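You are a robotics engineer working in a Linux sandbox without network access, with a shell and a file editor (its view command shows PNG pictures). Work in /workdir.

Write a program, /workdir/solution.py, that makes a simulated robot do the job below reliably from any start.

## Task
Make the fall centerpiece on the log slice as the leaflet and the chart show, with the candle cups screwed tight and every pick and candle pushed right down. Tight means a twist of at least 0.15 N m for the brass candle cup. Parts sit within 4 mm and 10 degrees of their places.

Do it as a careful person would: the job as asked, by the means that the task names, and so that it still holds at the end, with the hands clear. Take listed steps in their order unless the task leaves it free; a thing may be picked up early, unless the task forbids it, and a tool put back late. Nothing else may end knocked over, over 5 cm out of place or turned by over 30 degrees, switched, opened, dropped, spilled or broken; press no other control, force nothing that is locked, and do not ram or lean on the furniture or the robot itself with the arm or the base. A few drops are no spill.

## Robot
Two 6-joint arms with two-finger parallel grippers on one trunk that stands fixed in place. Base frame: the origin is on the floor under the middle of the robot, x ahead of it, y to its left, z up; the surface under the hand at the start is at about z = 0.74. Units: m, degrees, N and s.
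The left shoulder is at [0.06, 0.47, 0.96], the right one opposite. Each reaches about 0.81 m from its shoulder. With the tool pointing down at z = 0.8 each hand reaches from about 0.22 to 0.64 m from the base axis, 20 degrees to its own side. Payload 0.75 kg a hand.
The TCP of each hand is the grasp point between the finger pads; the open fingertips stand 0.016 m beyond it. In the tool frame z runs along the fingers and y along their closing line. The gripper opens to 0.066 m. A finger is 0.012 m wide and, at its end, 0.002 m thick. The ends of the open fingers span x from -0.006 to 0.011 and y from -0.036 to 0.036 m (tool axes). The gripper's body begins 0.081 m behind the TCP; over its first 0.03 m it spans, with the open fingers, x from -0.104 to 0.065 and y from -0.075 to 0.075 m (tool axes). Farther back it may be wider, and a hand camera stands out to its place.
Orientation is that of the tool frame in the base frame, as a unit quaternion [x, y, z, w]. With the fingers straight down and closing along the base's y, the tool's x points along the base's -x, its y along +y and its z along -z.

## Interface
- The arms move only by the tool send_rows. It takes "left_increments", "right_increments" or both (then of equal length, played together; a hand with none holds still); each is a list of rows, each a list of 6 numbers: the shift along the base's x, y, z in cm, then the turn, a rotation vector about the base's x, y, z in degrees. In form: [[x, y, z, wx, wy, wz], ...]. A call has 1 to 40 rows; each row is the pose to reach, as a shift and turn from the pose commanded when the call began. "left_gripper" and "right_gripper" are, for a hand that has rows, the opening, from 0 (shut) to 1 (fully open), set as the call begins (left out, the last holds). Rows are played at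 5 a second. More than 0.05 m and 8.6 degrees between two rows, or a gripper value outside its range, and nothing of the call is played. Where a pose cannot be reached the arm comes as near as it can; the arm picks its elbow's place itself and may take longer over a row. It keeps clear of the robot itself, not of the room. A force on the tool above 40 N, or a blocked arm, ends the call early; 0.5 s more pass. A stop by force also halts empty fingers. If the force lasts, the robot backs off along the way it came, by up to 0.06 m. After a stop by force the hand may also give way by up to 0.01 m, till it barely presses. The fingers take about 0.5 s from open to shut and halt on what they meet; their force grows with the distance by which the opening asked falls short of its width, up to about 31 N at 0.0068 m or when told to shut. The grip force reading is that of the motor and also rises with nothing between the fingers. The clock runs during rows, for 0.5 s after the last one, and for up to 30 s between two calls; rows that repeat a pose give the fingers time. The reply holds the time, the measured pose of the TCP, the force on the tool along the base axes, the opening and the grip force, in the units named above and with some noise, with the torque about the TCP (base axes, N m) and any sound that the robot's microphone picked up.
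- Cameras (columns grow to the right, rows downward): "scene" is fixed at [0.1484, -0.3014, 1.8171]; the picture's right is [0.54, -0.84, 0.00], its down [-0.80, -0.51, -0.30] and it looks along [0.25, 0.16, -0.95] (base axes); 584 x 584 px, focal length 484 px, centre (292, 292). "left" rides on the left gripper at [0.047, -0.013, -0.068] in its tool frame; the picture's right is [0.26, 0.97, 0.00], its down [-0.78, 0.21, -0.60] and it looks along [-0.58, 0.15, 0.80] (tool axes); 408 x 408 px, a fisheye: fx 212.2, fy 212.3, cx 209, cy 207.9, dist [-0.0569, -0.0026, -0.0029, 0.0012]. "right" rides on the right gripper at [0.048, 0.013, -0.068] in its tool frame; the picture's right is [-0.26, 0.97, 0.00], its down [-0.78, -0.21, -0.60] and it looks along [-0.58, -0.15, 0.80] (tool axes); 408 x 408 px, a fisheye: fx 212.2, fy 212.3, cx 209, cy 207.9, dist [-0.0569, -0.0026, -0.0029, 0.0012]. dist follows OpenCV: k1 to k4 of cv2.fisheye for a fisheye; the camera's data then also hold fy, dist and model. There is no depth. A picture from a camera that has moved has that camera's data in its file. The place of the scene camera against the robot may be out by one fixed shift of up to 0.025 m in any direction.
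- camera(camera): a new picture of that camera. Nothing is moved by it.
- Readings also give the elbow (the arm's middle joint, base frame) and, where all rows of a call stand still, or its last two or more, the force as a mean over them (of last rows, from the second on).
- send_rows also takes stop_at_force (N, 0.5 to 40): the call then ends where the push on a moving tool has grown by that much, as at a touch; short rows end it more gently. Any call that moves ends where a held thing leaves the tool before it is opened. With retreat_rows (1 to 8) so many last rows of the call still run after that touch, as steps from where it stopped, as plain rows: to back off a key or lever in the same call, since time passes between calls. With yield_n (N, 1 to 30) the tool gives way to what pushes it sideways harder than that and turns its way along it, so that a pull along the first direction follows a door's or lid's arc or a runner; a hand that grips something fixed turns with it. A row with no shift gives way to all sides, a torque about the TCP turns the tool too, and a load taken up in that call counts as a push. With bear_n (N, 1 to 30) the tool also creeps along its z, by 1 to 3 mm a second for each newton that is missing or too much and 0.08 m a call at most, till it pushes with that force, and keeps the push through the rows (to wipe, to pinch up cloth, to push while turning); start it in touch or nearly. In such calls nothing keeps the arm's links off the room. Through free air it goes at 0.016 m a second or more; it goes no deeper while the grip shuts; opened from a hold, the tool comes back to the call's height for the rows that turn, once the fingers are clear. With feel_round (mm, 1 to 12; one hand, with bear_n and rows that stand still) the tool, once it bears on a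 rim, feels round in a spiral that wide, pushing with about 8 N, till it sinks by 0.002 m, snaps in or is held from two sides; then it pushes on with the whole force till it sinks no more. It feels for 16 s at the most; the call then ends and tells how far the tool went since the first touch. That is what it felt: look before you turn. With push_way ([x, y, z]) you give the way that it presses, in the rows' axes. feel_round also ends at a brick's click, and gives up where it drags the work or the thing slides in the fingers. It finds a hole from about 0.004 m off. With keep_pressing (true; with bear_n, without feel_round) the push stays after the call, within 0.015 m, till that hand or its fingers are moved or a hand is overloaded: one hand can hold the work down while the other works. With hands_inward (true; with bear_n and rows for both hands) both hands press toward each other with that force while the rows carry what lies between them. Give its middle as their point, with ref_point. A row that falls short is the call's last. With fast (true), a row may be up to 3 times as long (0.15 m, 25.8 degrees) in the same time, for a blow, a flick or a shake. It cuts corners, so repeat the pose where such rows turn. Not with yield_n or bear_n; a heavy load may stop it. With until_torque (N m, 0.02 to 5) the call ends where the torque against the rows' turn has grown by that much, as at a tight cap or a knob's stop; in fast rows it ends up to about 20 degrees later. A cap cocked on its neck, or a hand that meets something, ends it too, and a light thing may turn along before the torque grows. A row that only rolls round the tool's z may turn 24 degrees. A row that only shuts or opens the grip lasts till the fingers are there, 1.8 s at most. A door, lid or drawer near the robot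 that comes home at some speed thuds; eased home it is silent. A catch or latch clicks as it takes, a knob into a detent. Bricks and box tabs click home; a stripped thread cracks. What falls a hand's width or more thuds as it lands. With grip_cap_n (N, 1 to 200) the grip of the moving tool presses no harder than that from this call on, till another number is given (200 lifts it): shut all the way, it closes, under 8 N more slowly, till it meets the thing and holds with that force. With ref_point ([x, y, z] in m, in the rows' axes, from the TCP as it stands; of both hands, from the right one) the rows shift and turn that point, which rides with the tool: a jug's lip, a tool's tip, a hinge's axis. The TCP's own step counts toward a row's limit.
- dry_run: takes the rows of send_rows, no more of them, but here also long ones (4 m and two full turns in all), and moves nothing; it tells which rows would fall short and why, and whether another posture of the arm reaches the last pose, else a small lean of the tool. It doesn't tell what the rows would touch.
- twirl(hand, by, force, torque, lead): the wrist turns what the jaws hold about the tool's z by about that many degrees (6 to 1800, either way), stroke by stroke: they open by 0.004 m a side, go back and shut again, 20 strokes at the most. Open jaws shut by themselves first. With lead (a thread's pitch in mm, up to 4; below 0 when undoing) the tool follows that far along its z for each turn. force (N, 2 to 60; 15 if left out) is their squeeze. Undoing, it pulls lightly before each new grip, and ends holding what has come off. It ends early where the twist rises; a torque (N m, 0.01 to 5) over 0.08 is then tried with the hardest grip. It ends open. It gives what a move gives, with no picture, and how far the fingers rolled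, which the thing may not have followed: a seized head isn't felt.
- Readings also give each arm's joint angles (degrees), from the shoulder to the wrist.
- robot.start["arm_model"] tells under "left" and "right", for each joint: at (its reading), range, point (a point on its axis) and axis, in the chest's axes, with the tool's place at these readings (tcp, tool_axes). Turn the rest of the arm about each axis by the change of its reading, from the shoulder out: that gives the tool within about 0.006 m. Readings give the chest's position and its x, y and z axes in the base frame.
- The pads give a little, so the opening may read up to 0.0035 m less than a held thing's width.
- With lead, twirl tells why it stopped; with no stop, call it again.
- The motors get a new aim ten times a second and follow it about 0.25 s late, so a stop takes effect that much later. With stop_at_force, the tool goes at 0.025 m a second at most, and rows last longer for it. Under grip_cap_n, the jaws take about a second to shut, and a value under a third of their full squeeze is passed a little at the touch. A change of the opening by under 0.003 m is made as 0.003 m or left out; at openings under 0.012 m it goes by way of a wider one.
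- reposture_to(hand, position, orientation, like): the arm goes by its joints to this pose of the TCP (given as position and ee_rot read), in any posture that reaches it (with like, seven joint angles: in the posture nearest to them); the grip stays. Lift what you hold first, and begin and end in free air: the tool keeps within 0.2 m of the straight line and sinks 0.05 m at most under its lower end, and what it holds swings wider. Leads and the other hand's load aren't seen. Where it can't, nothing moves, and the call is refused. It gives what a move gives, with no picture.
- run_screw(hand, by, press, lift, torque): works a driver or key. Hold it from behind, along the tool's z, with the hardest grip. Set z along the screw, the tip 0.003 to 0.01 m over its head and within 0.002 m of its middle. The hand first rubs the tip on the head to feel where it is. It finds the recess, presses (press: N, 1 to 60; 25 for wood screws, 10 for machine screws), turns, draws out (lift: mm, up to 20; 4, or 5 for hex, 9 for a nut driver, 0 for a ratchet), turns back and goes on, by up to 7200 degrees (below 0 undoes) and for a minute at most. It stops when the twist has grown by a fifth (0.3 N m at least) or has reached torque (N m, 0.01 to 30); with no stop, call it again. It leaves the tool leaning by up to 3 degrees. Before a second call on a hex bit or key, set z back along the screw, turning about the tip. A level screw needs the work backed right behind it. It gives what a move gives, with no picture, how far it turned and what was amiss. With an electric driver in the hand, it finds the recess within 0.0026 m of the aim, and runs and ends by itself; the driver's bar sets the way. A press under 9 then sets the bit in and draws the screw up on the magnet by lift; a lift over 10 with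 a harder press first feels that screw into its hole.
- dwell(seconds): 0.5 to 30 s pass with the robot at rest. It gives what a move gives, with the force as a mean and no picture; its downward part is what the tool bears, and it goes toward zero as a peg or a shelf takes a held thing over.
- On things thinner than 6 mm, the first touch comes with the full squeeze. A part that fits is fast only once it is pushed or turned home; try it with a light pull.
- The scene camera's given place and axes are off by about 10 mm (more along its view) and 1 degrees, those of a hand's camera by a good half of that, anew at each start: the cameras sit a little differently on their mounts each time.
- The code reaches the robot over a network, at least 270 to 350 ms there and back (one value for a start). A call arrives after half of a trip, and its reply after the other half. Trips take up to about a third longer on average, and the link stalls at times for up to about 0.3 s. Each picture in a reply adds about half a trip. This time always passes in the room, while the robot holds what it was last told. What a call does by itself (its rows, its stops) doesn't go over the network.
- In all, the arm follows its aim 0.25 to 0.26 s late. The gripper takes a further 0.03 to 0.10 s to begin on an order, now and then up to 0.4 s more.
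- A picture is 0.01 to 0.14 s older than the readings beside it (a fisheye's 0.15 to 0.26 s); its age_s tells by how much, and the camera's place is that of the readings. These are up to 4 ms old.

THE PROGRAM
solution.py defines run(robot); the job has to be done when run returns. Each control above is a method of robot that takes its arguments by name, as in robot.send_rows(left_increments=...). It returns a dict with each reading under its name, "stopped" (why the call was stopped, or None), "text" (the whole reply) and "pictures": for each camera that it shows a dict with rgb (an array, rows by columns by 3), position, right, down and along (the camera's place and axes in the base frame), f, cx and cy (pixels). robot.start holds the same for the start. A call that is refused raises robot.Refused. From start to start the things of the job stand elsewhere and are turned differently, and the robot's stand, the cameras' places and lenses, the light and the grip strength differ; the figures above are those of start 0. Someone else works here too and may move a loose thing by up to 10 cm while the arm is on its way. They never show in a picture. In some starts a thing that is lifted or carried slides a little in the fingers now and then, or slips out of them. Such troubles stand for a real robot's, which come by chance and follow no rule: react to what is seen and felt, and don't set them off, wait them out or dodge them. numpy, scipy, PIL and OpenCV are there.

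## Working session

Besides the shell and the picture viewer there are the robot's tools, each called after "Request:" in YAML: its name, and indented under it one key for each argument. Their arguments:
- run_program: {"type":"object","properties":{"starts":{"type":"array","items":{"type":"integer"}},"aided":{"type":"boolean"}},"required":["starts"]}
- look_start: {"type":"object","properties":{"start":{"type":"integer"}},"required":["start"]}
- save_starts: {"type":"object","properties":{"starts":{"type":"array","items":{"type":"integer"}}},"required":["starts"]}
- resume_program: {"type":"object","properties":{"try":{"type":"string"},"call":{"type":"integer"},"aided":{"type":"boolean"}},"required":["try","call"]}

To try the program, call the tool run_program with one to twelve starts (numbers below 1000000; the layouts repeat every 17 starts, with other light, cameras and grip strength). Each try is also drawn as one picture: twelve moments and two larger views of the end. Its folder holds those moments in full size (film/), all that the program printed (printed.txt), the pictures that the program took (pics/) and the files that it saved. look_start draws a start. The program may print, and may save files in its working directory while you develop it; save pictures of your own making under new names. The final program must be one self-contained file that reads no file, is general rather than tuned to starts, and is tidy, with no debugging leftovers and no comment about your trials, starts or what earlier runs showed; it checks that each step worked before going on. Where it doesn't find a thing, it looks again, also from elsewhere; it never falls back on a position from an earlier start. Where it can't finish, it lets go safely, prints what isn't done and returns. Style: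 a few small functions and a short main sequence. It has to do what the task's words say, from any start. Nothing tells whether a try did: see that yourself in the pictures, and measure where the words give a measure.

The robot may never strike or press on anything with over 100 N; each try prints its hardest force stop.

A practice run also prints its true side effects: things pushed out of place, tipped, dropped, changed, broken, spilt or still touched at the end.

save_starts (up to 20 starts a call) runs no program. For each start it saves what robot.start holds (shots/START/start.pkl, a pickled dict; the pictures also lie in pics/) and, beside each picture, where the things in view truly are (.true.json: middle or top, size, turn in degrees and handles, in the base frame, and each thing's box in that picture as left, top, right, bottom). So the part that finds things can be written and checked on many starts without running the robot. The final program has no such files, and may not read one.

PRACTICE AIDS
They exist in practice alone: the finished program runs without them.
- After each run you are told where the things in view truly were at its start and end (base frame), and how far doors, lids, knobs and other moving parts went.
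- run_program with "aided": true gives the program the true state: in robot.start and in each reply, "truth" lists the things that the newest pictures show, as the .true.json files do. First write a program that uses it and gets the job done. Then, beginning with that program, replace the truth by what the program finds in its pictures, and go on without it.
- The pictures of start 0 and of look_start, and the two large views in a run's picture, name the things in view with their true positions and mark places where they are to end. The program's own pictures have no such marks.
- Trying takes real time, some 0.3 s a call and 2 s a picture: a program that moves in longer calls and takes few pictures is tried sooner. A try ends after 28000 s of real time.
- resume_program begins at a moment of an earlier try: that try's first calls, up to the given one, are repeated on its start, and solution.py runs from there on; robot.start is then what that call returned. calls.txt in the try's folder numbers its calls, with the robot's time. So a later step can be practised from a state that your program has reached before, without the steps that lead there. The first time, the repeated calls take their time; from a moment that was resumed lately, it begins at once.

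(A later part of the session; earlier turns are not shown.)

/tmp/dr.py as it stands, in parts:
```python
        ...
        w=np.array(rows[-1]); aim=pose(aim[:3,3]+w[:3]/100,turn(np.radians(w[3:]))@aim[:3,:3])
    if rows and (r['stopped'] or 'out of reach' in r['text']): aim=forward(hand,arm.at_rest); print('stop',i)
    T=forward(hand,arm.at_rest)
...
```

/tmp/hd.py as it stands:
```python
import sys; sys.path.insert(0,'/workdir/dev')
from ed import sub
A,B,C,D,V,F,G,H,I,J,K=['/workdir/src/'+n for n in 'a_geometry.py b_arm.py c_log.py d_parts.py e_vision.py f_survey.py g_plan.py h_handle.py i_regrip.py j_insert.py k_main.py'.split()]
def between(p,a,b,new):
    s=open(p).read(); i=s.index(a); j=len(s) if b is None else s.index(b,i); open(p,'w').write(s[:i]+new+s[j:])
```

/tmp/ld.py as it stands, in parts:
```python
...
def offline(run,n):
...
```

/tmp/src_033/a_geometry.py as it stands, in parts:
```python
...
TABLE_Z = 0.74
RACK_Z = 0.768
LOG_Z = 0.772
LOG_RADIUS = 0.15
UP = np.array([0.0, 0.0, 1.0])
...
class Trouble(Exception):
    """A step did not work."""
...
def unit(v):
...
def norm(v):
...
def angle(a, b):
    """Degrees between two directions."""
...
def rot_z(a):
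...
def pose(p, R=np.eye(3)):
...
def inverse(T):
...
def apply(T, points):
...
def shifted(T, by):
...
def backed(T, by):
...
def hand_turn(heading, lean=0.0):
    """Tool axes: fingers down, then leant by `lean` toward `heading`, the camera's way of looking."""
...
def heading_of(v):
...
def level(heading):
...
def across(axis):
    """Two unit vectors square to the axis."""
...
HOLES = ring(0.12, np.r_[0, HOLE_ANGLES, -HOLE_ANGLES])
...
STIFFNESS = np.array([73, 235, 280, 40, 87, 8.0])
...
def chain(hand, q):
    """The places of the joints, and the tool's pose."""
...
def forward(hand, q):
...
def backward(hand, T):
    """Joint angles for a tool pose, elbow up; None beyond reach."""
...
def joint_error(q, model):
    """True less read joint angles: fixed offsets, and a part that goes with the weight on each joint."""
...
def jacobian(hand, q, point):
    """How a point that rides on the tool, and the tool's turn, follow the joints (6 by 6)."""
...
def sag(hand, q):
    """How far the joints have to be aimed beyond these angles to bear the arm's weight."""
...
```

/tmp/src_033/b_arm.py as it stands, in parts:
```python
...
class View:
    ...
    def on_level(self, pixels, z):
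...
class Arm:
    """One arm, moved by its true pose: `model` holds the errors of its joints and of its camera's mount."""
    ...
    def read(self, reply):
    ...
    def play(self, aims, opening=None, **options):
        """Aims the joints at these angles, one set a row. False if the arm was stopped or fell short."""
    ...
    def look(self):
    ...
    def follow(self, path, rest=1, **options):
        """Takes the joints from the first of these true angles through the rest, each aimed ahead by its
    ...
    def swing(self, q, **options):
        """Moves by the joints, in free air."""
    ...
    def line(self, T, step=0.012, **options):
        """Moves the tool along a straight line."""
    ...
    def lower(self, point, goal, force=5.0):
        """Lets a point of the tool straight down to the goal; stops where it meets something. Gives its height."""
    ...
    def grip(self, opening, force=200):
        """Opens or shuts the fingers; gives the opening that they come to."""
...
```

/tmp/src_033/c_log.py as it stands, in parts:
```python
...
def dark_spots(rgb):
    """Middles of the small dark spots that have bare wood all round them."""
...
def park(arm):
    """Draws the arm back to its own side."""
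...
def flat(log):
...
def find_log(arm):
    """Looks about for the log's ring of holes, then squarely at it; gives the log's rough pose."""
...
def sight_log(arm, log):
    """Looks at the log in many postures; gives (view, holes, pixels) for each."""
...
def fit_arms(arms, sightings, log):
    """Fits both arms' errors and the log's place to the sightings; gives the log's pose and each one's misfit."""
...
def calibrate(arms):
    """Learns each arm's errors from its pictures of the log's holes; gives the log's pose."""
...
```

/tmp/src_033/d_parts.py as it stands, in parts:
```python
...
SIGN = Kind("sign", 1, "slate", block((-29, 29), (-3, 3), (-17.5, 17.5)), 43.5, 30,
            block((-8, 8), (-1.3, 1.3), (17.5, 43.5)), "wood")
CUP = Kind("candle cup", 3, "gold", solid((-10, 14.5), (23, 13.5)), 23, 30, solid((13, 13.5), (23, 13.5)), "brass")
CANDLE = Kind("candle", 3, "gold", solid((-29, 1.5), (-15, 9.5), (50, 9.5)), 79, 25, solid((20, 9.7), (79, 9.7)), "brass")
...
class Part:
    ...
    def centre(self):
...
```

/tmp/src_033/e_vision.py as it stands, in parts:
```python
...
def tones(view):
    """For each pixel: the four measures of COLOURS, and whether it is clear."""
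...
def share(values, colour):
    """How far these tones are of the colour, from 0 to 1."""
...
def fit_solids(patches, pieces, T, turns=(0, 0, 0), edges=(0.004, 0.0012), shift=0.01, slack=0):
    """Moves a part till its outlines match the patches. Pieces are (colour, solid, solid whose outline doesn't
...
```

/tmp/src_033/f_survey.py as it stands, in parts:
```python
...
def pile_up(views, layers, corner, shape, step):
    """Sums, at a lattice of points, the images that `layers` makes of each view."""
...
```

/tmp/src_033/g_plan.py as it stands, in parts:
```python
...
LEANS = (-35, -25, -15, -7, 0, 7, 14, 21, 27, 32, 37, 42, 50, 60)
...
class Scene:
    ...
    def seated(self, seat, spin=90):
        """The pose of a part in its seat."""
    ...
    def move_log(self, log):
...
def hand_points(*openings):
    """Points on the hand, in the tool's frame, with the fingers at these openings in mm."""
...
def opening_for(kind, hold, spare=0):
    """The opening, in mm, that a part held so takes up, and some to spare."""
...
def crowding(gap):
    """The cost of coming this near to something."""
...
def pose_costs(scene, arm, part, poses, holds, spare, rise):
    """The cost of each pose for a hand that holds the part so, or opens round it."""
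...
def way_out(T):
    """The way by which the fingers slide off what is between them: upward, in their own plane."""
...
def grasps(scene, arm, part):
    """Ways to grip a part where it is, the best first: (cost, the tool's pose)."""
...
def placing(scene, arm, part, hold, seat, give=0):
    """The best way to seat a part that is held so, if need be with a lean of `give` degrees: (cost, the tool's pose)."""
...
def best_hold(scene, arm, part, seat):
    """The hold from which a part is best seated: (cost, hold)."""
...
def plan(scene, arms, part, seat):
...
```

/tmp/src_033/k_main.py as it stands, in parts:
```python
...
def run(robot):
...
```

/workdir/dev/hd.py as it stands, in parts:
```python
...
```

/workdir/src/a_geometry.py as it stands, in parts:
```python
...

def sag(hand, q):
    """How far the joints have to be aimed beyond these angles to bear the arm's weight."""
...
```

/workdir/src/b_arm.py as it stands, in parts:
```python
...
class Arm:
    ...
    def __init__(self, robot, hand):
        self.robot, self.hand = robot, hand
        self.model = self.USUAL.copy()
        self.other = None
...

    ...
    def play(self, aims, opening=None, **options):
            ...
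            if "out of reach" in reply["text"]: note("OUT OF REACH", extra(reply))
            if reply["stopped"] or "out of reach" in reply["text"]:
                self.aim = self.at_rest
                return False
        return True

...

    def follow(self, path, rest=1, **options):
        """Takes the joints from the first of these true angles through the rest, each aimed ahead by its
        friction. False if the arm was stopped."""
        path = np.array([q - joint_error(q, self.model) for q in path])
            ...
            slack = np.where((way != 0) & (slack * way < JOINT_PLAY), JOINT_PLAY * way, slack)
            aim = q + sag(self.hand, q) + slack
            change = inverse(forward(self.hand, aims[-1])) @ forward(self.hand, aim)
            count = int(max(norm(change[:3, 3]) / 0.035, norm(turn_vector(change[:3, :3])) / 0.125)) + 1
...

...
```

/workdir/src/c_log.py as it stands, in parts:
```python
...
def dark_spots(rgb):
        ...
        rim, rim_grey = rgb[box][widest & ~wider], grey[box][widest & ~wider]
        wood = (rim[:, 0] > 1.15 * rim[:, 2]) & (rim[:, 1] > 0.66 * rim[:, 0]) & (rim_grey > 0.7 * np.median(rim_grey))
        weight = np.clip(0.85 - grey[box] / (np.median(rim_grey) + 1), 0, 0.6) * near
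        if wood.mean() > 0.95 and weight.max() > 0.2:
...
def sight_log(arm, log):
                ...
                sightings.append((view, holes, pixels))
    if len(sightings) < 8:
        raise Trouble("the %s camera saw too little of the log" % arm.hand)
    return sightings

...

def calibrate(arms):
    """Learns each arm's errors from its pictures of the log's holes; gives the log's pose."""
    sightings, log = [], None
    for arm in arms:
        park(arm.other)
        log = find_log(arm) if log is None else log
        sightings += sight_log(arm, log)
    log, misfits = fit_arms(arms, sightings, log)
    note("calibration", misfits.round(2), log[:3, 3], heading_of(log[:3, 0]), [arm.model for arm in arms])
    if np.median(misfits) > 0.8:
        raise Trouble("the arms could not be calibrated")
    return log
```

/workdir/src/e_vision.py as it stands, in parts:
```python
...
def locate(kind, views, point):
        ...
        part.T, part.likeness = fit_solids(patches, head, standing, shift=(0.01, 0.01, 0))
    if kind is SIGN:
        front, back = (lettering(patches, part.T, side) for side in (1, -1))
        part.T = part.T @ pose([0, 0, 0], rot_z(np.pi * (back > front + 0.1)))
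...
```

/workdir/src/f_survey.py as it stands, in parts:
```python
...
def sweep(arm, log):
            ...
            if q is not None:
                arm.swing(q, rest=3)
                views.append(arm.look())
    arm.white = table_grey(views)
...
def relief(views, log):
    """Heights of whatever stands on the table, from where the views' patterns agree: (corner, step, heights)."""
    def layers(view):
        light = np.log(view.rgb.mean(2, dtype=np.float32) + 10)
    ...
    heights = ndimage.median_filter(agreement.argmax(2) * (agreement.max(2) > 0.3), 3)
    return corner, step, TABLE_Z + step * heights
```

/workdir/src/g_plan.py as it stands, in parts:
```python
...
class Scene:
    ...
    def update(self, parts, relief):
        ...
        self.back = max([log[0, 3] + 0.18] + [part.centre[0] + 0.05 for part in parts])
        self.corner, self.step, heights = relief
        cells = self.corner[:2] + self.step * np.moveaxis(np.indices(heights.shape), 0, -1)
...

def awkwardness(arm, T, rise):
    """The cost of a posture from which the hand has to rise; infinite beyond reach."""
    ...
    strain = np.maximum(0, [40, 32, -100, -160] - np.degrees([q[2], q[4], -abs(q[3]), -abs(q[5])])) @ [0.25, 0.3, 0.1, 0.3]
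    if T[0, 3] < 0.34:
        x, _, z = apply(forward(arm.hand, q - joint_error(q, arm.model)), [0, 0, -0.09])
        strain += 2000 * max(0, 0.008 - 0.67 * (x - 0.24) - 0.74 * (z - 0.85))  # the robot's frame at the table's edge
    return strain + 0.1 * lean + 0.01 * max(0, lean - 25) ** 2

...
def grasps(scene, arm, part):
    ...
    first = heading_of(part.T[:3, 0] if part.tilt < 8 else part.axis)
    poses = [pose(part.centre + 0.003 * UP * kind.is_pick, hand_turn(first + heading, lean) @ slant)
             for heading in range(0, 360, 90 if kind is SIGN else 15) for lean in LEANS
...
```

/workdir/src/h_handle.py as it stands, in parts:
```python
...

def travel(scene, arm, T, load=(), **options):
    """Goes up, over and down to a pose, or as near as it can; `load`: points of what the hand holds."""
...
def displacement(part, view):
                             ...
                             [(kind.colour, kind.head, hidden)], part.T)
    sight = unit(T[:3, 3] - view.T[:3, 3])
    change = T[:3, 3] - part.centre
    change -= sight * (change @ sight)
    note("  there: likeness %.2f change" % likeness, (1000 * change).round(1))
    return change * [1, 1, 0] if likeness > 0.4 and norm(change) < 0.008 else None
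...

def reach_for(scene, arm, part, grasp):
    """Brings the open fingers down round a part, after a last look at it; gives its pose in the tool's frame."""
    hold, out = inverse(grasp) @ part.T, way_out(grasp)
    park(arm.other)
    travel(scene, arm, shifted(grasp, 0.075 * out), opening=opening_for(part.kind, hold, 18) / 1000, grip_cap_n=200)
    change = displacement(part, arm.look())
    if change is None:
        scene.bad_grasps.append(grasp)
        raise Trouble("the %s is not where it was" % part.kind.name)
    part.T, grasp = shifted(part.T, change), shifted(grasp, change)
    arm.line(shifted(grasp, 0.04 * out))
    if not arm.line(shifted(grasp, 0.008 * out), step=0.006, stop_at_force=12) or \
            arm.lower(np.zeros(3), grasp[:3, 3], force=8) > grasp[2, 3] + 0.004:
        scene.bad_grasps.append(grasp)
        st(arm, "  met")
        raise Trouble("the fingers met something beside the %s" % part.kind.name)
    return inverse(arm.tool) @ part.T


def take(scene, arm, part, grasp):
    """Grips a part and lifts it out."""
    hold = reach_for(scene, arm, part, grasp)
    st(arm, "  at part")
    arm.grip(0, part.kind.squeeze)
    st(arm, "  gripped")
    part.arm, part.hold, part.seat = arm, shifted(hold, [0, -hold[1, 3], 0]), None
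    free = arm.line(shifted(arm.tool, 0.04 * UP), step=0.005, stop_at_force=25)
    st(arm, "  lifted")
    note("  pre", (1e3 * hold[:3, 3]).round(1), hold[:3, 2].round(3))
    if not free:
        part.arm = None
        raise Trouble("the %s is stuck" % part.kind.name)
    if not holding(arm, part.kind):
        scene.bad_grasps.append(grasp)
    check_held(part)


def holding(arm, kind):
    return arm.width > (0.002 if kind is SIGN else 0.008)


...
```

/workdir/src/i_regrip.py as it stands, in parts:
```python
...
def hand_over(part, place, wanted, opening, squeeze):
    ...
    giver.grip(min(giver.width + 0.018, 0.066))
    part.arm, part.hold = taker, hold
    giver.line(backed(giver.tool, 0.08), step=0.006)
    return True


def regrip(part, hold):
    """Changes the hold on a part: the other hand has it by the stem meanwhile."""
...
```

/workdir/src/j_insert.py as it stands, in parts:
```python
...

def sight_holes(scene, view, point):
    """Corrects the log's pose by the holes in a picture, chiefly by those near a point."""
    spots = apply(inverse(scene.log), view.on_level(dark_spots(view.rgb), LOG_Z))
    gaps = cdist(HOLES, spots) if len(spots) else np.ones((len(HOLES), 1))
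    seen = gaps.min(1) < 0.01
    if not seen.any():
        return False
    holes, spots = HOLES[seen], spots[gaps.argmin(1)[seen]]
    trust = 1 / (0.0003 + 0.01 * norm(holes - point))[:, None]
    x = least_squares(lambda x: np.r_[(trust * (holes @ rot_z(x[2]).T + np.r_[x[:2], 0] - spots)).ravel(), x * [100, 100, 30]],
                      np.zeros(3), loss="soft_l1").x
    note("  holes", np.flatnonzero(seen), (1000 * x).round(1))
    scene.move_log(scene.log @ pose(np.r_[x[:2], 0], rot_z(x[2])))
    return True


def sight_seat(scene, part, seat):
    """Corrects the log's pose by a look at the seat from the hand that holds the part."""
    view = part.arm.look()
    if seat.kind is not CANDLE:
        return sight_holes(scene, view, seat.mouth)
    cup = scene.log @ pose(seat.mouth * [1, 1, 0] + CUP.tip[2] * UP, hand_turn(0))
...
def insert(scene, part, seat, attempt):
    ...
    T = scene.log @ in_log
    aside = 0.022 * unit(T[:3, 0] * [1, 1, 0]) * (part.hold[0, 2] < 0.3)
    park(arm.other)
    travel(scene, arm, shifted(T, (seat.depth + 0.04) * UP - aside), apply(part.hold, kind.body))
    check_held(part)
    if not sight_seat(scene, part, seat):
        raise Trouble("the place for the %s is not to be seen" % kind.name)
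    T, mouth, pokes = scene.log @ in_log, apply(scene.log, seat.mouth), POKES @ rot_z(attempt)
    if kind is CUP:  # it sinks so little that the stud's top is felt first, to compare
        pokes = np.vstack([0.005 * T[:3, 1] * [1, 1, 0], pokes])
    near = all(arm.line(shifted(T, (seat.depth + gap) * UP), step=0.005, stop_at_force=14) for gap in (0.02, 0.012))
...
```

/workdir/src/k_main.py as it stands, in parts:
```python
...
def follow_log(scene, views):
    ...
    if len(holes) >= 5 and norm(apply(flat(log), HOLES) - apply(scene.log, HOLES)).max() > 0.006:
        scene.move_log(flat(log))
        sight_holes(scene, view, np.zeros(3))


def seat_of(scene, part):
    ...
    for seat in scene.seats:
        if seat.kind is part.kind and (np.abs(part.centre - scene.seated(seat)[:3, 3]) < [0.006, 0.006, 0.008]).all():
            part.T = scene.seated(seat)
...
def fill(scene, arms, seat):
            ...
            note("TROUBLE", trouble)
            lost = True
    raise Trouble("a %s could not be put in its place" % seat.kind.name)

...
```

View /tmp/m.png

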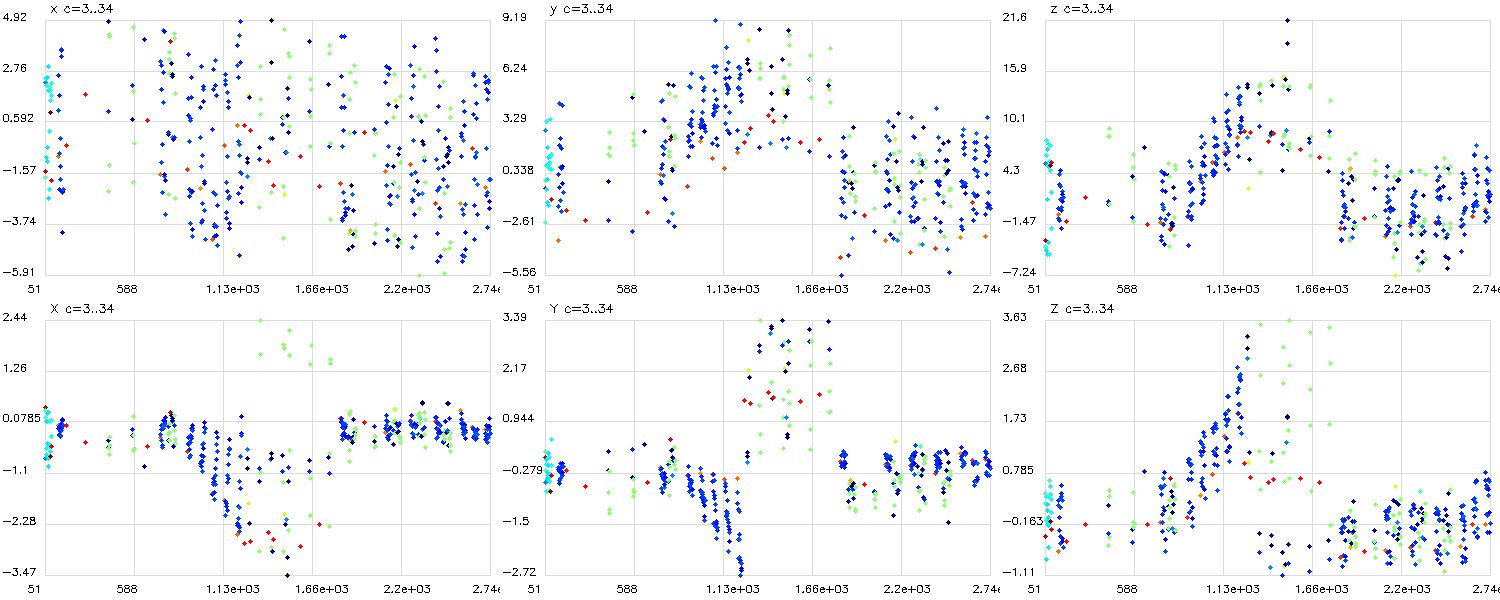

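```bash
cd /workdir; sed -i "s/    if rows and (r\['stopped'\] or 'out of reach' in r\['text'\]): aim=forward(hand,arm.at_rest); print('stop',i)/    if r['stopped'] or rows and 'out of reach' in r['text']: aim=forward(hand,arm.at_rest); print(i,'own' if rows else 'other',(r['stopped'] or 'OOR')[28:50],end=';')/" /tmp/dr.py; sed -i 's/^sheet.*/cv2.imwrite("\/tmp\/dr_%s.png"%hand,np.hstack([scat(out[:,0],out[:,2+j],out[:,1],n=(250,250),title=hand+" "+"xyzXYZ"[j]) for j in range(6)]))/' /tmp/dr.py; python3 /tmp/dr.py 033_start113 left; echo; python3 /tmp/dr.py 033_start113 right; python3 -c "
import cv2,numpy as np
cv2.imwrite('/tmp/m.png',np.vstack([cv2.imread('/tmp/dr_%s.png'%h) for h in ('left','right')]))"
```

```text
267 other ): the torque grew by ;403 other d): the torque grew by;547 other d): the torque grew by;877 other ): the force on the to;951 other ): the force on the to;1025 other ): the force on the to;1099 other ): the force on the to;1173 other ): the force on the to;1781 own ;2597 own : the force on the too;2670 own : the force on the too;2743 own : the force on the too;
267 own ): the torque grew by ;403 own d): the torque grew by;547 own d): the torque grew by;877 own ): the force on the to;951 own ): the force on the to;1025 own ): the force on the to;1099 own ): the force on the to;1173 own ): the force on the to;2597 other : the force on the too;2670 other : the force on the too;2743 other : the force on the too;
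```

View /tmp/m.png

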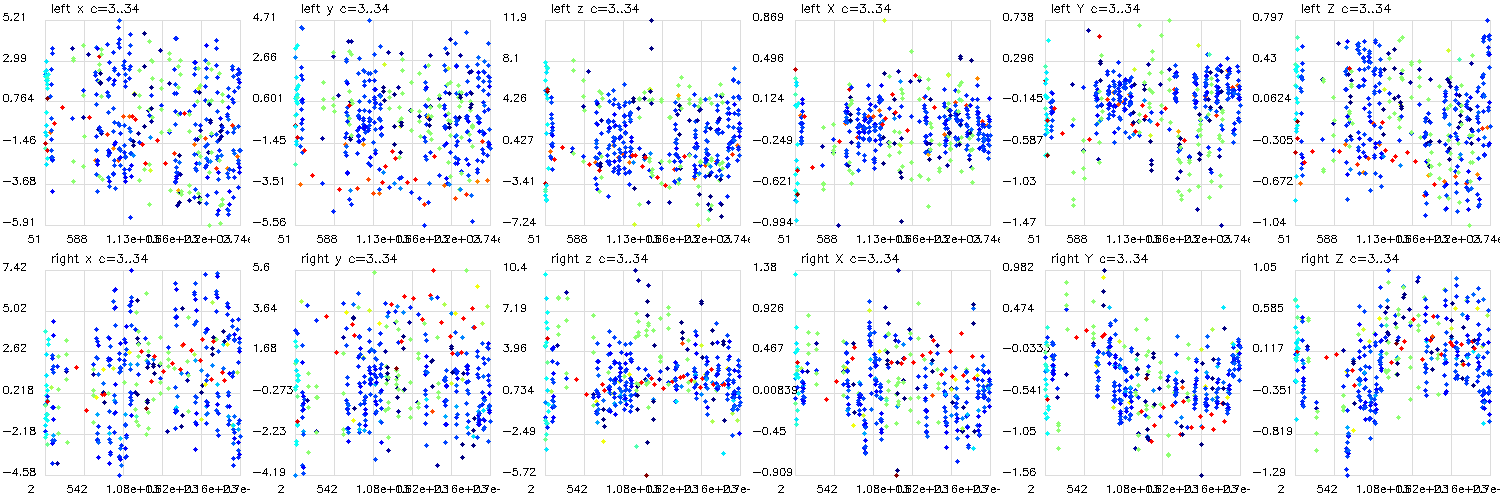

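```bash
cd /workdir; cat > /tmp/e1.py <<'E'
exec(open('/workdir/dev/hd.py').read())
# arms
sub(B,'''            if reply["stopped"] or "out of reach" in reply["text"]:
                self.aim = self.at_rest
''','''            if reply["stopped"]:  # a stop takes back the aims of both arms
                self.other.aim = self.other.at_rest
            if reply["stopped"] or "out of reach" in reply["text"]:
                self.aim = self.at_rest
''')
sub(B,'''    def follow(self, path, rest=1, **options):
        """Takes the joints from the first of these true angles through the rest, each aimed ahead by its
        friction. False if the arm was stopped."""''','''    def follow(self, path, rest=1, push=0.0, **options):
        """Takes the joints from the first of these true angles through the rest, each aimed ahead by its
        friction, with a downward push of so many newtons. False if the arm was stopped."""''')
sub(B,'''            aim = q + sag(self.hand, q) + slack
''','''            aim = q + sag(self.hand, q, push) + slack
''')
between(A,'def sag(',None,'''def sag(hand, q, push=0.0):
    """How far the joints have to be aimed beyond these angles to bear the arm's weight, less a downward push."""
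    places, tool = chain(hand, q)
    upper = jacobian(hand, q, places[2])[2] * (np.arange(6) < 2)
    return (5.0 * upper + (6.6 - push) * jacobian(hand, q, apply(tool, [0, 0, -0.13]))[2]) / STIFFNESS
''')
# holes
sub(C,'''        wood = (rim[:, 0] > 1.15 * rim[:, 2]) & (rim[:, 1] > 0.66 * rim[:, 0]) & (rim_grey > 0.7 * np.median(rim_grey))
''','''        red, green, blue = rim.T
        wood = (red > 1.15 * blue) & (red > green) & (green > 0.66 * red) & (rim_grey > 0.7 * np.median(rim_grey))
''')
between(J,'def sight_holes','def sight_seat','')
sub(H,'def travel(','''def sight_holes(scene, view, point):
    """Corrects the log's pose by the open holes in a picture, chiefly by those near a point. False if it shows none."""
    spots = apply(inverse(scene.log), view.on_level(dark_spots(view.rgb), LOG_Z))
    filled = [part.seat.mouth for part in scene.parts if part.seat]
    pairs = [(hole, spot) for hole in HOLES for spot in spots
             if norm(spot - hole) < 0.03 and all(norm(mouth - hole) > 0.01 for mouth in filled)]
    holes, spots = np.reshape(pairs, (-1, 2, 3)).transpose(1, 0, 2)
    gaps = cdist(spots - holes, spots - holes)
    votes = (gaps < 0.005).sum(1) - norm(spots - holes) / 0.014
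    if votes.max(initial=0) <= 0:
        return False
    holes, spots = (points[gaps[votes.argmax()] < 0.01] for points in (holes, spots))
    trust = 1 / (0.0003 + 0.01 * norm(holes - point))[:, None]
    x = least_squares(lambda x: np.r_[(trust * (holes @ rot_z(x[2]).T + np.r_[x[:2], 0] - spots)).ravel(), x * [100, 100, 30]],
                      np.zeros(3), loss="soft_l1").x
    note("  holes", cdist(holes, HOLES).argmin(1), (1000 * x).round(1))
    scene.move_log(scene.log @ pose(np.r_[x[:2], 0], rot_z(x[2])))
    return True


def travel(''')
# racks
sub(F,'''    return corner, step, TABLE_Z + step * heights
''','''    return corner, step, TABLE_Z + step * heights, racks(views, log, corner, step, heights.shape)


def racks(views, log, corner, step, shape):
    """Which cells of the table are covered by a wooden rack."""
    def layers(view):
        values, clear = tones(view)
        return np.dstack([share(values, "wood") * clear, clear])

    wood, count = np.moveaxis(pile_up(views, layers, np.r_[corner[:2], RACK_Z], shape + (1,), [step] * 3)[:, :, 0], -1, 0)
    wooden = np.uint8(wood > 0.7 * (count + 0.3))
    cv2.circle(wooden, np.rint((log[1::-1, 3] - corner[1::-1]) / step).astype(int), round(1.06 * LOG_RADIUS / step), 0, -1)
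    covered = np.zeros_like(wooden)
    for outline in cv2.findContours(wooden, cv2.RETR_EXTERNAL, cv2.CHAIN_APPROX_SIMPLE)[0]:
        if cv2.contourArea(outline) * step ** 2 > 0.012:
            cv2.fillConvexPoly(covered, np.rint(cv2.boxPoints(cv2.minAreaRect(outline))).astype(np.int32), 1)
    return covered > 0
''')
sub(F,'''from where the views' patterns agree: (corner, step, heights)."""''','''from where the views' patterns agree:
    (corner, step, heights, the racks' cells)."""''')
sub(F,'''                arm.swing(q, rest=3)
                views''','''                arm.swing(q, rest=3, opening=0.066)
                views''')
between(G,'        self.corner, self.step, heights = relief','        free = ','''        self.corner, self.step, heights, racks = relief
        cells = self.corner[:2] + self.step * np.moveaxis(np.indices(heights.shape), 0, -1)
        heights = np.where(norm(cells - log[:2, 3]) < 0.185, TABLE_Z, ndimage.grey_erosion(heights, 3))
        for part in parts:
            heights[norm(cells - part.centre[:2]) < (0.055 if part.centre[2] > RACK_Z else 0.04)] = TABLE_Z
        heights[racks] = np.maximum(heights[racks], RACK_Z)
''')
# guard
between(G,'    if T[0, 3] < 0.34:','    return strain','''    if T[0, 3] < 0.34:
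        strain += crowding(gap_to_trunk(arm, q))
''')
sub(G,'def awkwardness(','''def gap_to_trunk(arm, q):
    """How much nearer the robot would let this hand come to its own platform and to the shoulder's foot."""
    q = q - joint_error(q, arm.model)
    x, y, z = apply(forward(arm.hand, q + sag(arm.hand, q)), hand_points(66)).T
    beyond = np.c_[np.r_[x - 0.166, np.hypot(x - 0.06, abs(y) - 0.47) - 0.088], np.r_[z - 0.824, z - 0.9]]
    return (norm(np.maximum(beyond, 0)) + np.minimum(beyond.max(1), 0)).min() - 0.013


def awkwardness(''')
sub(G,'''    poses = [pose(part.centre + 0.003 * UP * kind.is_pick, hand_turn''','''    point = part.centre + [0.004 * (part.centre[0] < 0.21), 0, 0.003 * kind.is_pick]
    poses = [pose(point, hand_turn''')
# candles and cups stand on known floors
between(V,'    if kind is CUP:\n        floor','    if kind is SIGN:\n        front','''    if kind is not SIGN:
        floors = (TABLE_Z, LOG_Z + 0.002) if kind is CUP else (RACK_Z - 0.02, LOG_Z + 0.0125)
        standing = shifted(part.T, min((z + kind.tip[2] - part.centre[2] for z in floors), key=abs) * UP)
        part.T, part.likeness = fit_solids(patches, head, standing, shift=(0.01, 0.01, 0))
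''')
sub(H,'''    sight = unit(T[:3, 3] - view.T[:3, 3])
    change = T[:3, 3] - part.centre
    change -= sight * (change @ sight)
''','''    sight = unit(T[:3, 3] - view.T[:3, 3])
    ways = [unit(np.cross(sight, part.axis))] if kind is CANDLE else across(sight)
    change = sum(way * (way @ (T[:3, 3] - part.centre)) for way in ways)
''')
between(H,'def reach_for','def holding','''def reach_for(scene, arm, part, grasp):
    """Brings the open fingers down round a part, after a last look at it; gives its pose in the tool's frame."""
    hold, out = inverse(grasp) @ part.T, way_out(grasp)
    scene.bad_grasps.append(grasp)  # till it has proved good
    park(arm.other)
    travel(scene, arm, shifted(grasp, 0.075 * out), opening=opening_for(part.kind, hold, 18) / 1000, grip_cap_n=200)
    view = arm.look()
    if part.seat:
        sight_holes(scene, view, part.seat.mouth)
    change = displacement(part, view)
    if change is None:
        raise Trouble("the %s is not where it was" % part.kind.name)
    part.T = shifted(part.T, change)
    grasp = part.T @ inverse(hold)
    arm.line(shifted(grasp, 0.04 * out))
    arm.line(shifted(grasp, 0.008 * out), step=0.006, stop_at_force=12)
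    if arm.lower(np.zeros(3), grasp[:3, 3], force=8) > grasp[2, 3] + 0.004:
        st(arm, "  met")
        raise Trouble("the fingers met something beside the %s" % part.kind.name)
    scene.bad_grasps.pop()
    return inverse(arm.tool) @ part.T


def take(scene, arm, part, grasp):
    """Grips a part and lifts it out; one that lies loose is gripped lightly, so that it keeps its shape."""
    hold = reach_for(scene, arm, part, grasp)
    st(arm, "  at part")
    arm.grip(0, part.kind.squeeze * (0.5 if part.tilt > 50 else 1))
    st(arm, "  gripped")
    part.arm, part.hold, part.seat = arm, shifted(hold, [0, -hold[1, 3], 0]), None
    free = arm.line(shifted(arm.tool, 0.04 * UP), step=0.005, stop_at_force=25)
    st(arm, "  lifted")
    note("  pre", (1e3 * hold[:3, 3]).round(1), hold[:3, 2].round(3))
    if not free or not holding(arm, part.kind):
        scene.bad_grasps.append(grasp)
        part.arm = None
        raise Trouble("the %s did not come up with the hand" % part.kind.name)


''')
sub(I,'''    part.arm, part.hold = taker, hold
    giver.line(backed(giver.tool, 0.08), step=0.006)
''','''    part.arm, part.hold = taker, hold
    giver.line(backed(giver.tool, 0.08), step=0.006)
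    if taker.width < 0.0007:
        part.arm = None
        raise Trouble("the %s fell between the hands" % part.kind.name)
''')
# insert
sub(J,'''    aside = 0.022 * unit(T[:3, 0] * [1, 1, 0]) * (part.hold[0, 2] < 0.3)
''','''    aside = 0.022 * unit(T[:3, 0] * [1, 1, 0]) * (part.hold[0, 2] < 0.3) + 0.012 * level(137.5 * attempt) * (attempt > 0)
''')
sub(J,'''    if not sight_seat(scene, part, seat):
        raise Trouble("the place for the %s is not to be seen" % kind.name)
''','''    if not sight_seat(scene, part, seat):
        note("  unseen")
        return False
''')
between(J,'TIGHT =',None,'''TIGHT = 0.18  # N m as the wrist reads it, its own friction included
STRIDE = 6  # degrees a row


def best_stroke(scene, arms, cup):
    """The arm, and the tool's axes with which it turns a cup clockwise, as far as it can in one grip."""
    options = []
    for arm in arms:
        for lean in LEANS[2:-3]:
            poses = [pose(cup.centre, hand_turn(heading, lean)) for heading in range(360, -360, -STRIDE)]
            costs = pose_costs(scene, arm, cup, poses, [inverse(T) @ cup.T for T in poses], 14, 0.03)
            first = 0
            for i, T in enumerate(poses):
                if costs[i] > 10:
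                    first = i + 1
                elif i > first and np.abs(backward(arm.hand, T) - backward(arm.hand, poses[i - 1])).max() > 0.3:
                    first = i
                elif 4 < i - first < 40:
                    options.append((costs[first:i + 1].max() + 40 / (i - first), arm, poses[first:i + 1]))
    if not options:
        raise Trouble("no hand can turn the candle cup")
    _, arm, poses = min(options, key=lambda option: option[0])
    note("  screw", arm.hand, len(poses), angle(poses[0][:3, 2], -UP))
    return arm, [T[:3, :3] for T in poses]


def begin_stroke(scene, arms, cup):
    """Brings a hand round a cup; gives the arm, and its joint angles along a stroke just above that place."""
    arm, turns = best_stroke(scene, arms, cup)
    reach_for(scene, arm, cup, pose(cup.centre, turns[0]))
    path = [backward(arm.hand, pose(cup.centre + 0.005 * UP, R)) for R in turns]
    if any(q is None for q in path):
        raise Trouble("the candle cup is out of reach")
    return arm, np.array(path)


def grip_cup(arm):
    arm.grip(0)
    st(arm, "  grip")
    if not holding(arm, CUP):
        raise Trouble("the candle cup is not in the fingers")


def release_cup(arm):
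    arm.play([arm.at_rest] * 2)
    arm.grip(0.042)


def twist(arm):
    """The torque that the hand puts on what it holds, clockwise as seen from the wrist."""
    return -np.dot(arm.reply[arm.hand + "_ft_torque"], arm.tool[:3, 2])


def run_down(scene, arms, cup):
    """Turns a cup down its stud, stroke by stroke, till the twist rises. False if it only spins."""
    arm, path = begin_stroke(scene, arms, cup)
    for _ in range(0, 1800, STRIDE * len(path)):
        grip_cup(arm)
        free = arm.follow(arm.joints + path - path[0], push=3, until_torque=0.12) and twist(arm) < TIGHT
        row = max(1, norm(path - arm.joints).argmin())
        st(arm, "  stroke to %d twist %.2f" % (_ // len(path) * (len(path) - 1) + STRIDE * row, twist(arm)))
        release_cup(arm)
        if not free:
            cup.T = shifted(cup.T, UP * (LOG_Z + CUP.tip[2] - cup.centre[2]))
            return True
        arm.follow([arm.joints, *path[row::-1]])
        arm.lower(np.zeros(3), cup.centre, force=8)
    return False


def is_tight(scene, arms, cup):
    """Twists a cup slowly with the hardest grip, and tells whether it holds against that."""
    arm, path = begin_stroke(scene, arms, cup)
    grip_cup(arm)
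    creep, twists = arm.joints + np.outer(np.arange(9) / 4, path[1] - path[0]), []
    for step in zip(creep, creep[1:]):
        arm.follow(step)
        twists.append(twist(arm))
    st(arm, "  creep %s" % np.round(twists, 2))
    release_cup(arm)
    arm.line(shifted(arm.tool, 0.04 * UP), step=0.006)
    return sorted(twists)[-3] > TIGHT


def screw(scene, arms, cup):
    """Screws a cup tight. One that only spins is not on the thread, and counts as loose again."""
    for _ in range(3):
        if not run_down(scene, arms, cup):
            cup.seat = None
            return
        if is_tight(scene, arms, cup):
            return
    raise Trouble("the candle cup does not get tight")
''')
# main
sub(K,'''        scene.move_log(flat(log))
        sight_holes(scene, view, np.zeros(3))
''','''        scene.move_log(flat(log))
    sight_holes(scene, view, np.zeros(3))
''')
sub(K,'''        if seat.kind is part.kind and (np.abs(part.centre - scene.seated(seat)[:3, 3]) < [0.006, 0.006, 0.008]).all():''',
'''        off = np.abs(part.centre - scene.seated(seat)[:3, 3])
        if seat.kind is part.kind and (off < (0.008 if part.kind.is_pick else 0.012)).all():''')
sub(K,'''            lost = True
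    raise''','''            scene.parts = [part for part in scene.parts if part.seat is not seat]
            lost = True
    raise''')
E
python3 /tmp/e1.py && python3 build.py debug && cat /tmp/s4.py && for r in runs/033_*; do grep -A3 "^calib" $r/notes.txt | tr '\n' ' ' | sed 's/calibration \[\([^]]*\)\].*/\1/' | tr -s ' ' '\n' | sort -n | awk 'NF{a[n++]=$1} END{print n, a[int(n/2)], a[n-3],a[n-2],a[n-1]}'; done
```

```text
1748 lines
exec(open('/tmp/s3.py').read().split('if __name__')[0])
kit.NOTE[0]=open('/dev/null','w')
for run in sorted(SURVEYS,key=lambda r:int(r.split('start')[1]))[int(sys.argv[1])::2]:
    sc,arms=layout(run); out='%2s:'%(run.split('start')[1]); t=time.process_time()
    for seat in sc.seats:
        part=part_for(sc,seat)
        while part.seat is not seat:
            arm,g,goal=plan(sc,arms,part,seat); hold=inverse(g)@part.T
            c=placing(sc,arm,part,hold,goal)[0]; l=best_hold(sc,arm,part,goal)[0]; gc=[c_ for c_,T in grasps(sc,arm,part) if np.allclose(T,g)][0]
            if gc+c>6 or goal is not seat or abs(hold[1,2])>0.1: out+=' %s%s%s g%d p%d%s%s'%(seat.kind.name[:4].strip(),arm.hand[0].upper(),'h'*(goal is not seat),gc,min(c,99),'/%d'%l*bool(c>l+12),' s%d'%np.degrees(np.arcsin(hold[1,2]))*bool(abs(hold[1,2])>0.1))+','
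            part.T,part.seat=sc.seated(goal),goal
    print(out,'cpu %d'%(time.process_time()-t),flush=True)
33 0.17 0.21 0.25 0.29
36 0.13 0.22 0.23 0.24
39 0.14 0.25 0.25 0.3
36 0.14 0.18 0.18 0.22
37 0.14 0.23 0.39 0.51
36 0.15 0.2 0.22 0.25
32 0.15 0.26 0.31 0.38
34 0.11 0.17 0.17 0.18
34 0.15 0.23 0.24 0.24
39 0.17 0.22 0.23 0.25
```

```bash
cd /workdir; cat > /tmp/e2.py <<'E'
exec(open('/workdir/dev/hd.py').read())
sub(C,'''    if len(sightings) < 8:
        raise Trouble("the %s camera saw too little of the log" % arm.hand)
    return sightings''','''    return sightings''')
between(C,'def calibrate',None,'''def calibrate(arms):
    """Learns each arm's errors from its pictures of the log's holes; gives the log's pose."""
    for _ in range(3):
        sightings, log = [], None
        for arm in arms:
            arm.model = Arm.USUAL
            park(arm.other)
            log = find_log(arm) if log is None else log
            sightings.append(sight_log(arm, log))
        if min(map(len, sightings)) >= 8:
            log, misfits = fit_arms(arms, sum(sightings, []), log)
            note("calibration", misfits.round(2), log[:3, 3], heading_of(log[:3, 0]), [arm.model for arm in arms])
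            if np.percentile(misfits, 85) < 0.8:
                return log
    raise Trouble("the arms could not be calibrated")
''')
sub(B,'self.model = self.USUAL.copy()','self.model = self.USUAL')
E
python3 /tmp/e2.py; cat > /tmp/s5.py <<'E'
exec(open('/tmp/ld.py').read())
import os
kit.NOTE[0]=open('/dev/null','w')
def layout(run):
    n=int(sorted(glob.glob('runs/%s/views*.pkl'%run))[0][-8:-4]); sc,arms=offline(run,n); views=load_views('runs/%s/views%04d.pkl'%(run,n))
    sc.parts=[]; kit.sweep=lambda arm,log:[v for v in views if v.arm.hand==arm.hand]; kit.park=lambda a:None; kit.saved=lambda *a:None
    survey(sc,arms); return sc,arms
def whole(run):
    sc,arms=layout(run); out='%2s: n%d'%(run.split('start')[1],len(sc.parts)); t=time.process_time()
    for seat in sc.seats:
        part=part_for(sc,seat)
        while part.seat is not seat:
            try: arm,g,goal=plan(sc,arms,part,seat)
            except Trouble as e: out+=' !!%s'%e; part.T,part.seat=sc.seated(seat),seat; break
            hold=inverse(g)@part.T
            c=placing(sc,arm,part,hold,goal)[0]; l=best_hold(sc,arm,part,goal)[0]; gc=[c_ for c_,T in grasps(sc,arm,part) if np.allclose(T,g)][0]
            if gc+c>8 or goal is not seat or abs(hold[1,2])>0.1: out+=' %s%s%s g%d L%d p%d%s%s'%(seat.kind.name[-4:].strip(),arm.hand[0].upper(),'h'*(goal is not seat),gc,angle(g[:3,2],-UP),min(c,99),'/%d'%l*bool(c>l+12),' s%d'%np.degrees(np.arcsin(hold[1,2]))*bool(abs(hold[1,2])>0.1))+','
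            part.T,part.seat=sc.seated(goal),goal
    print(out,'cpu %d'%(time.process_time()-t),flush=True)
if __name__=='__main__':
    for r in sys.argv[1:]: whole(r)
E
export OMP_NUM_THREADS=1 OPENBLAS_NUM_THREADS=1; (python3 /tmp/s5.py 033_start{104,107,113,105,109} 032_start{0,9} > /tmp/o1.txt 2>&1 &  python3 /tmp/s5.py 033_start{103,106,108,110,112} 032_start{13,15} > /tmp/o2.txt 2>&1; wait); cat /tmp/o1.txt /tmp/o2.txt
```

```text
104: n19 cupR g7 L21 p2, signL g0 L7 p99/74, pkinR g3 L7 p99/0 s-14, roseR g6 L35 p3, roseL g9 L25 p99/0 s29, cpu 92
107: n19 roseL g39 L25 p99/0 s-29, cpu 67
113: n19 pkinR g6 L0 p91/0 s-28, roseR g2 L0 p99/0, roseL g1 L7 p99/0, cpu 90
105: n19 roseL g6 L27 p19/0 s-14, cpu 62
109: n19 pkinR g0 L7 p76/0, cpu 51
 0: n19 roseL g8 L21 p99/0 s-29, ngeaLh g0 L0 p0, cpu 74
 9: n19 roseR g12 L0 p99/0 s-52, roseL g0 L0 p99/1, ngeaL g7 L42 p13, cpu 44
103: n19 signL g6 L25 p2, pkinL g5 L32 p4, roseR g33 L0 p99/0 s14, roseL g11 L42 p4, ngeaLh g0 L7 p0, ngeaR g4 L33 p10 s8, coneR g5 L7 p99/0 s14, ndleL g7 L42 p7, cpu 51
106: n19 signL g7 L21 p99/2, pkinL g53 L7 p99/7 s66, roseR g7 L7 p99/0 s-29, roseL g2 L0 p99/2, ngeaLh g1 L14 p1, ngeaR g1 L12 p2 s-9, ndleLh g3 L32 p3, cpu 54
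108: n19 roseR g12 L7 p99/0 s-43, cpu 67
110: n19 cupR g6 L21 p2, pkinR g0 L0 p99/0, pkinL g5 L32 p3, roseR g4 L7 p99/0 s14, roseL g13 L7 p99/1 s43, ngeaLh g0 L0 p0, ngeaR g2 L23 p2 s9, ndleL g7 L42 p7, cpu 57
112: n19 signL g8 L25 p4, pkinL g4 L32 p4, roseR g6 L0 p99/0 s29, ngeaLh g0 L7 p0, ngeaR g3 L28 p6 s8, coneR g12 L0 p99/0 s-36, ndleL g7 L42 p7, cpu 42
13: n19 signL g4 L15 p99/5, pkinR g6 L32 p3, roseR g0 L0 p85/0, roseL g7 L35 p7, ngeaLh g2 L17 p2 s9, coneL g2 L17 p2 s9, ndleLh g5 L37 p6, ndleL g5 L37 p6, cpu 65
15: n19 pkinL g5 L7 p99/0 s-29, roseR g3 L0 p99/0 s-14, roseL g2 L7 p99/0 s-14, ngeaL g5 L36 p5 s8, cpu 76
```

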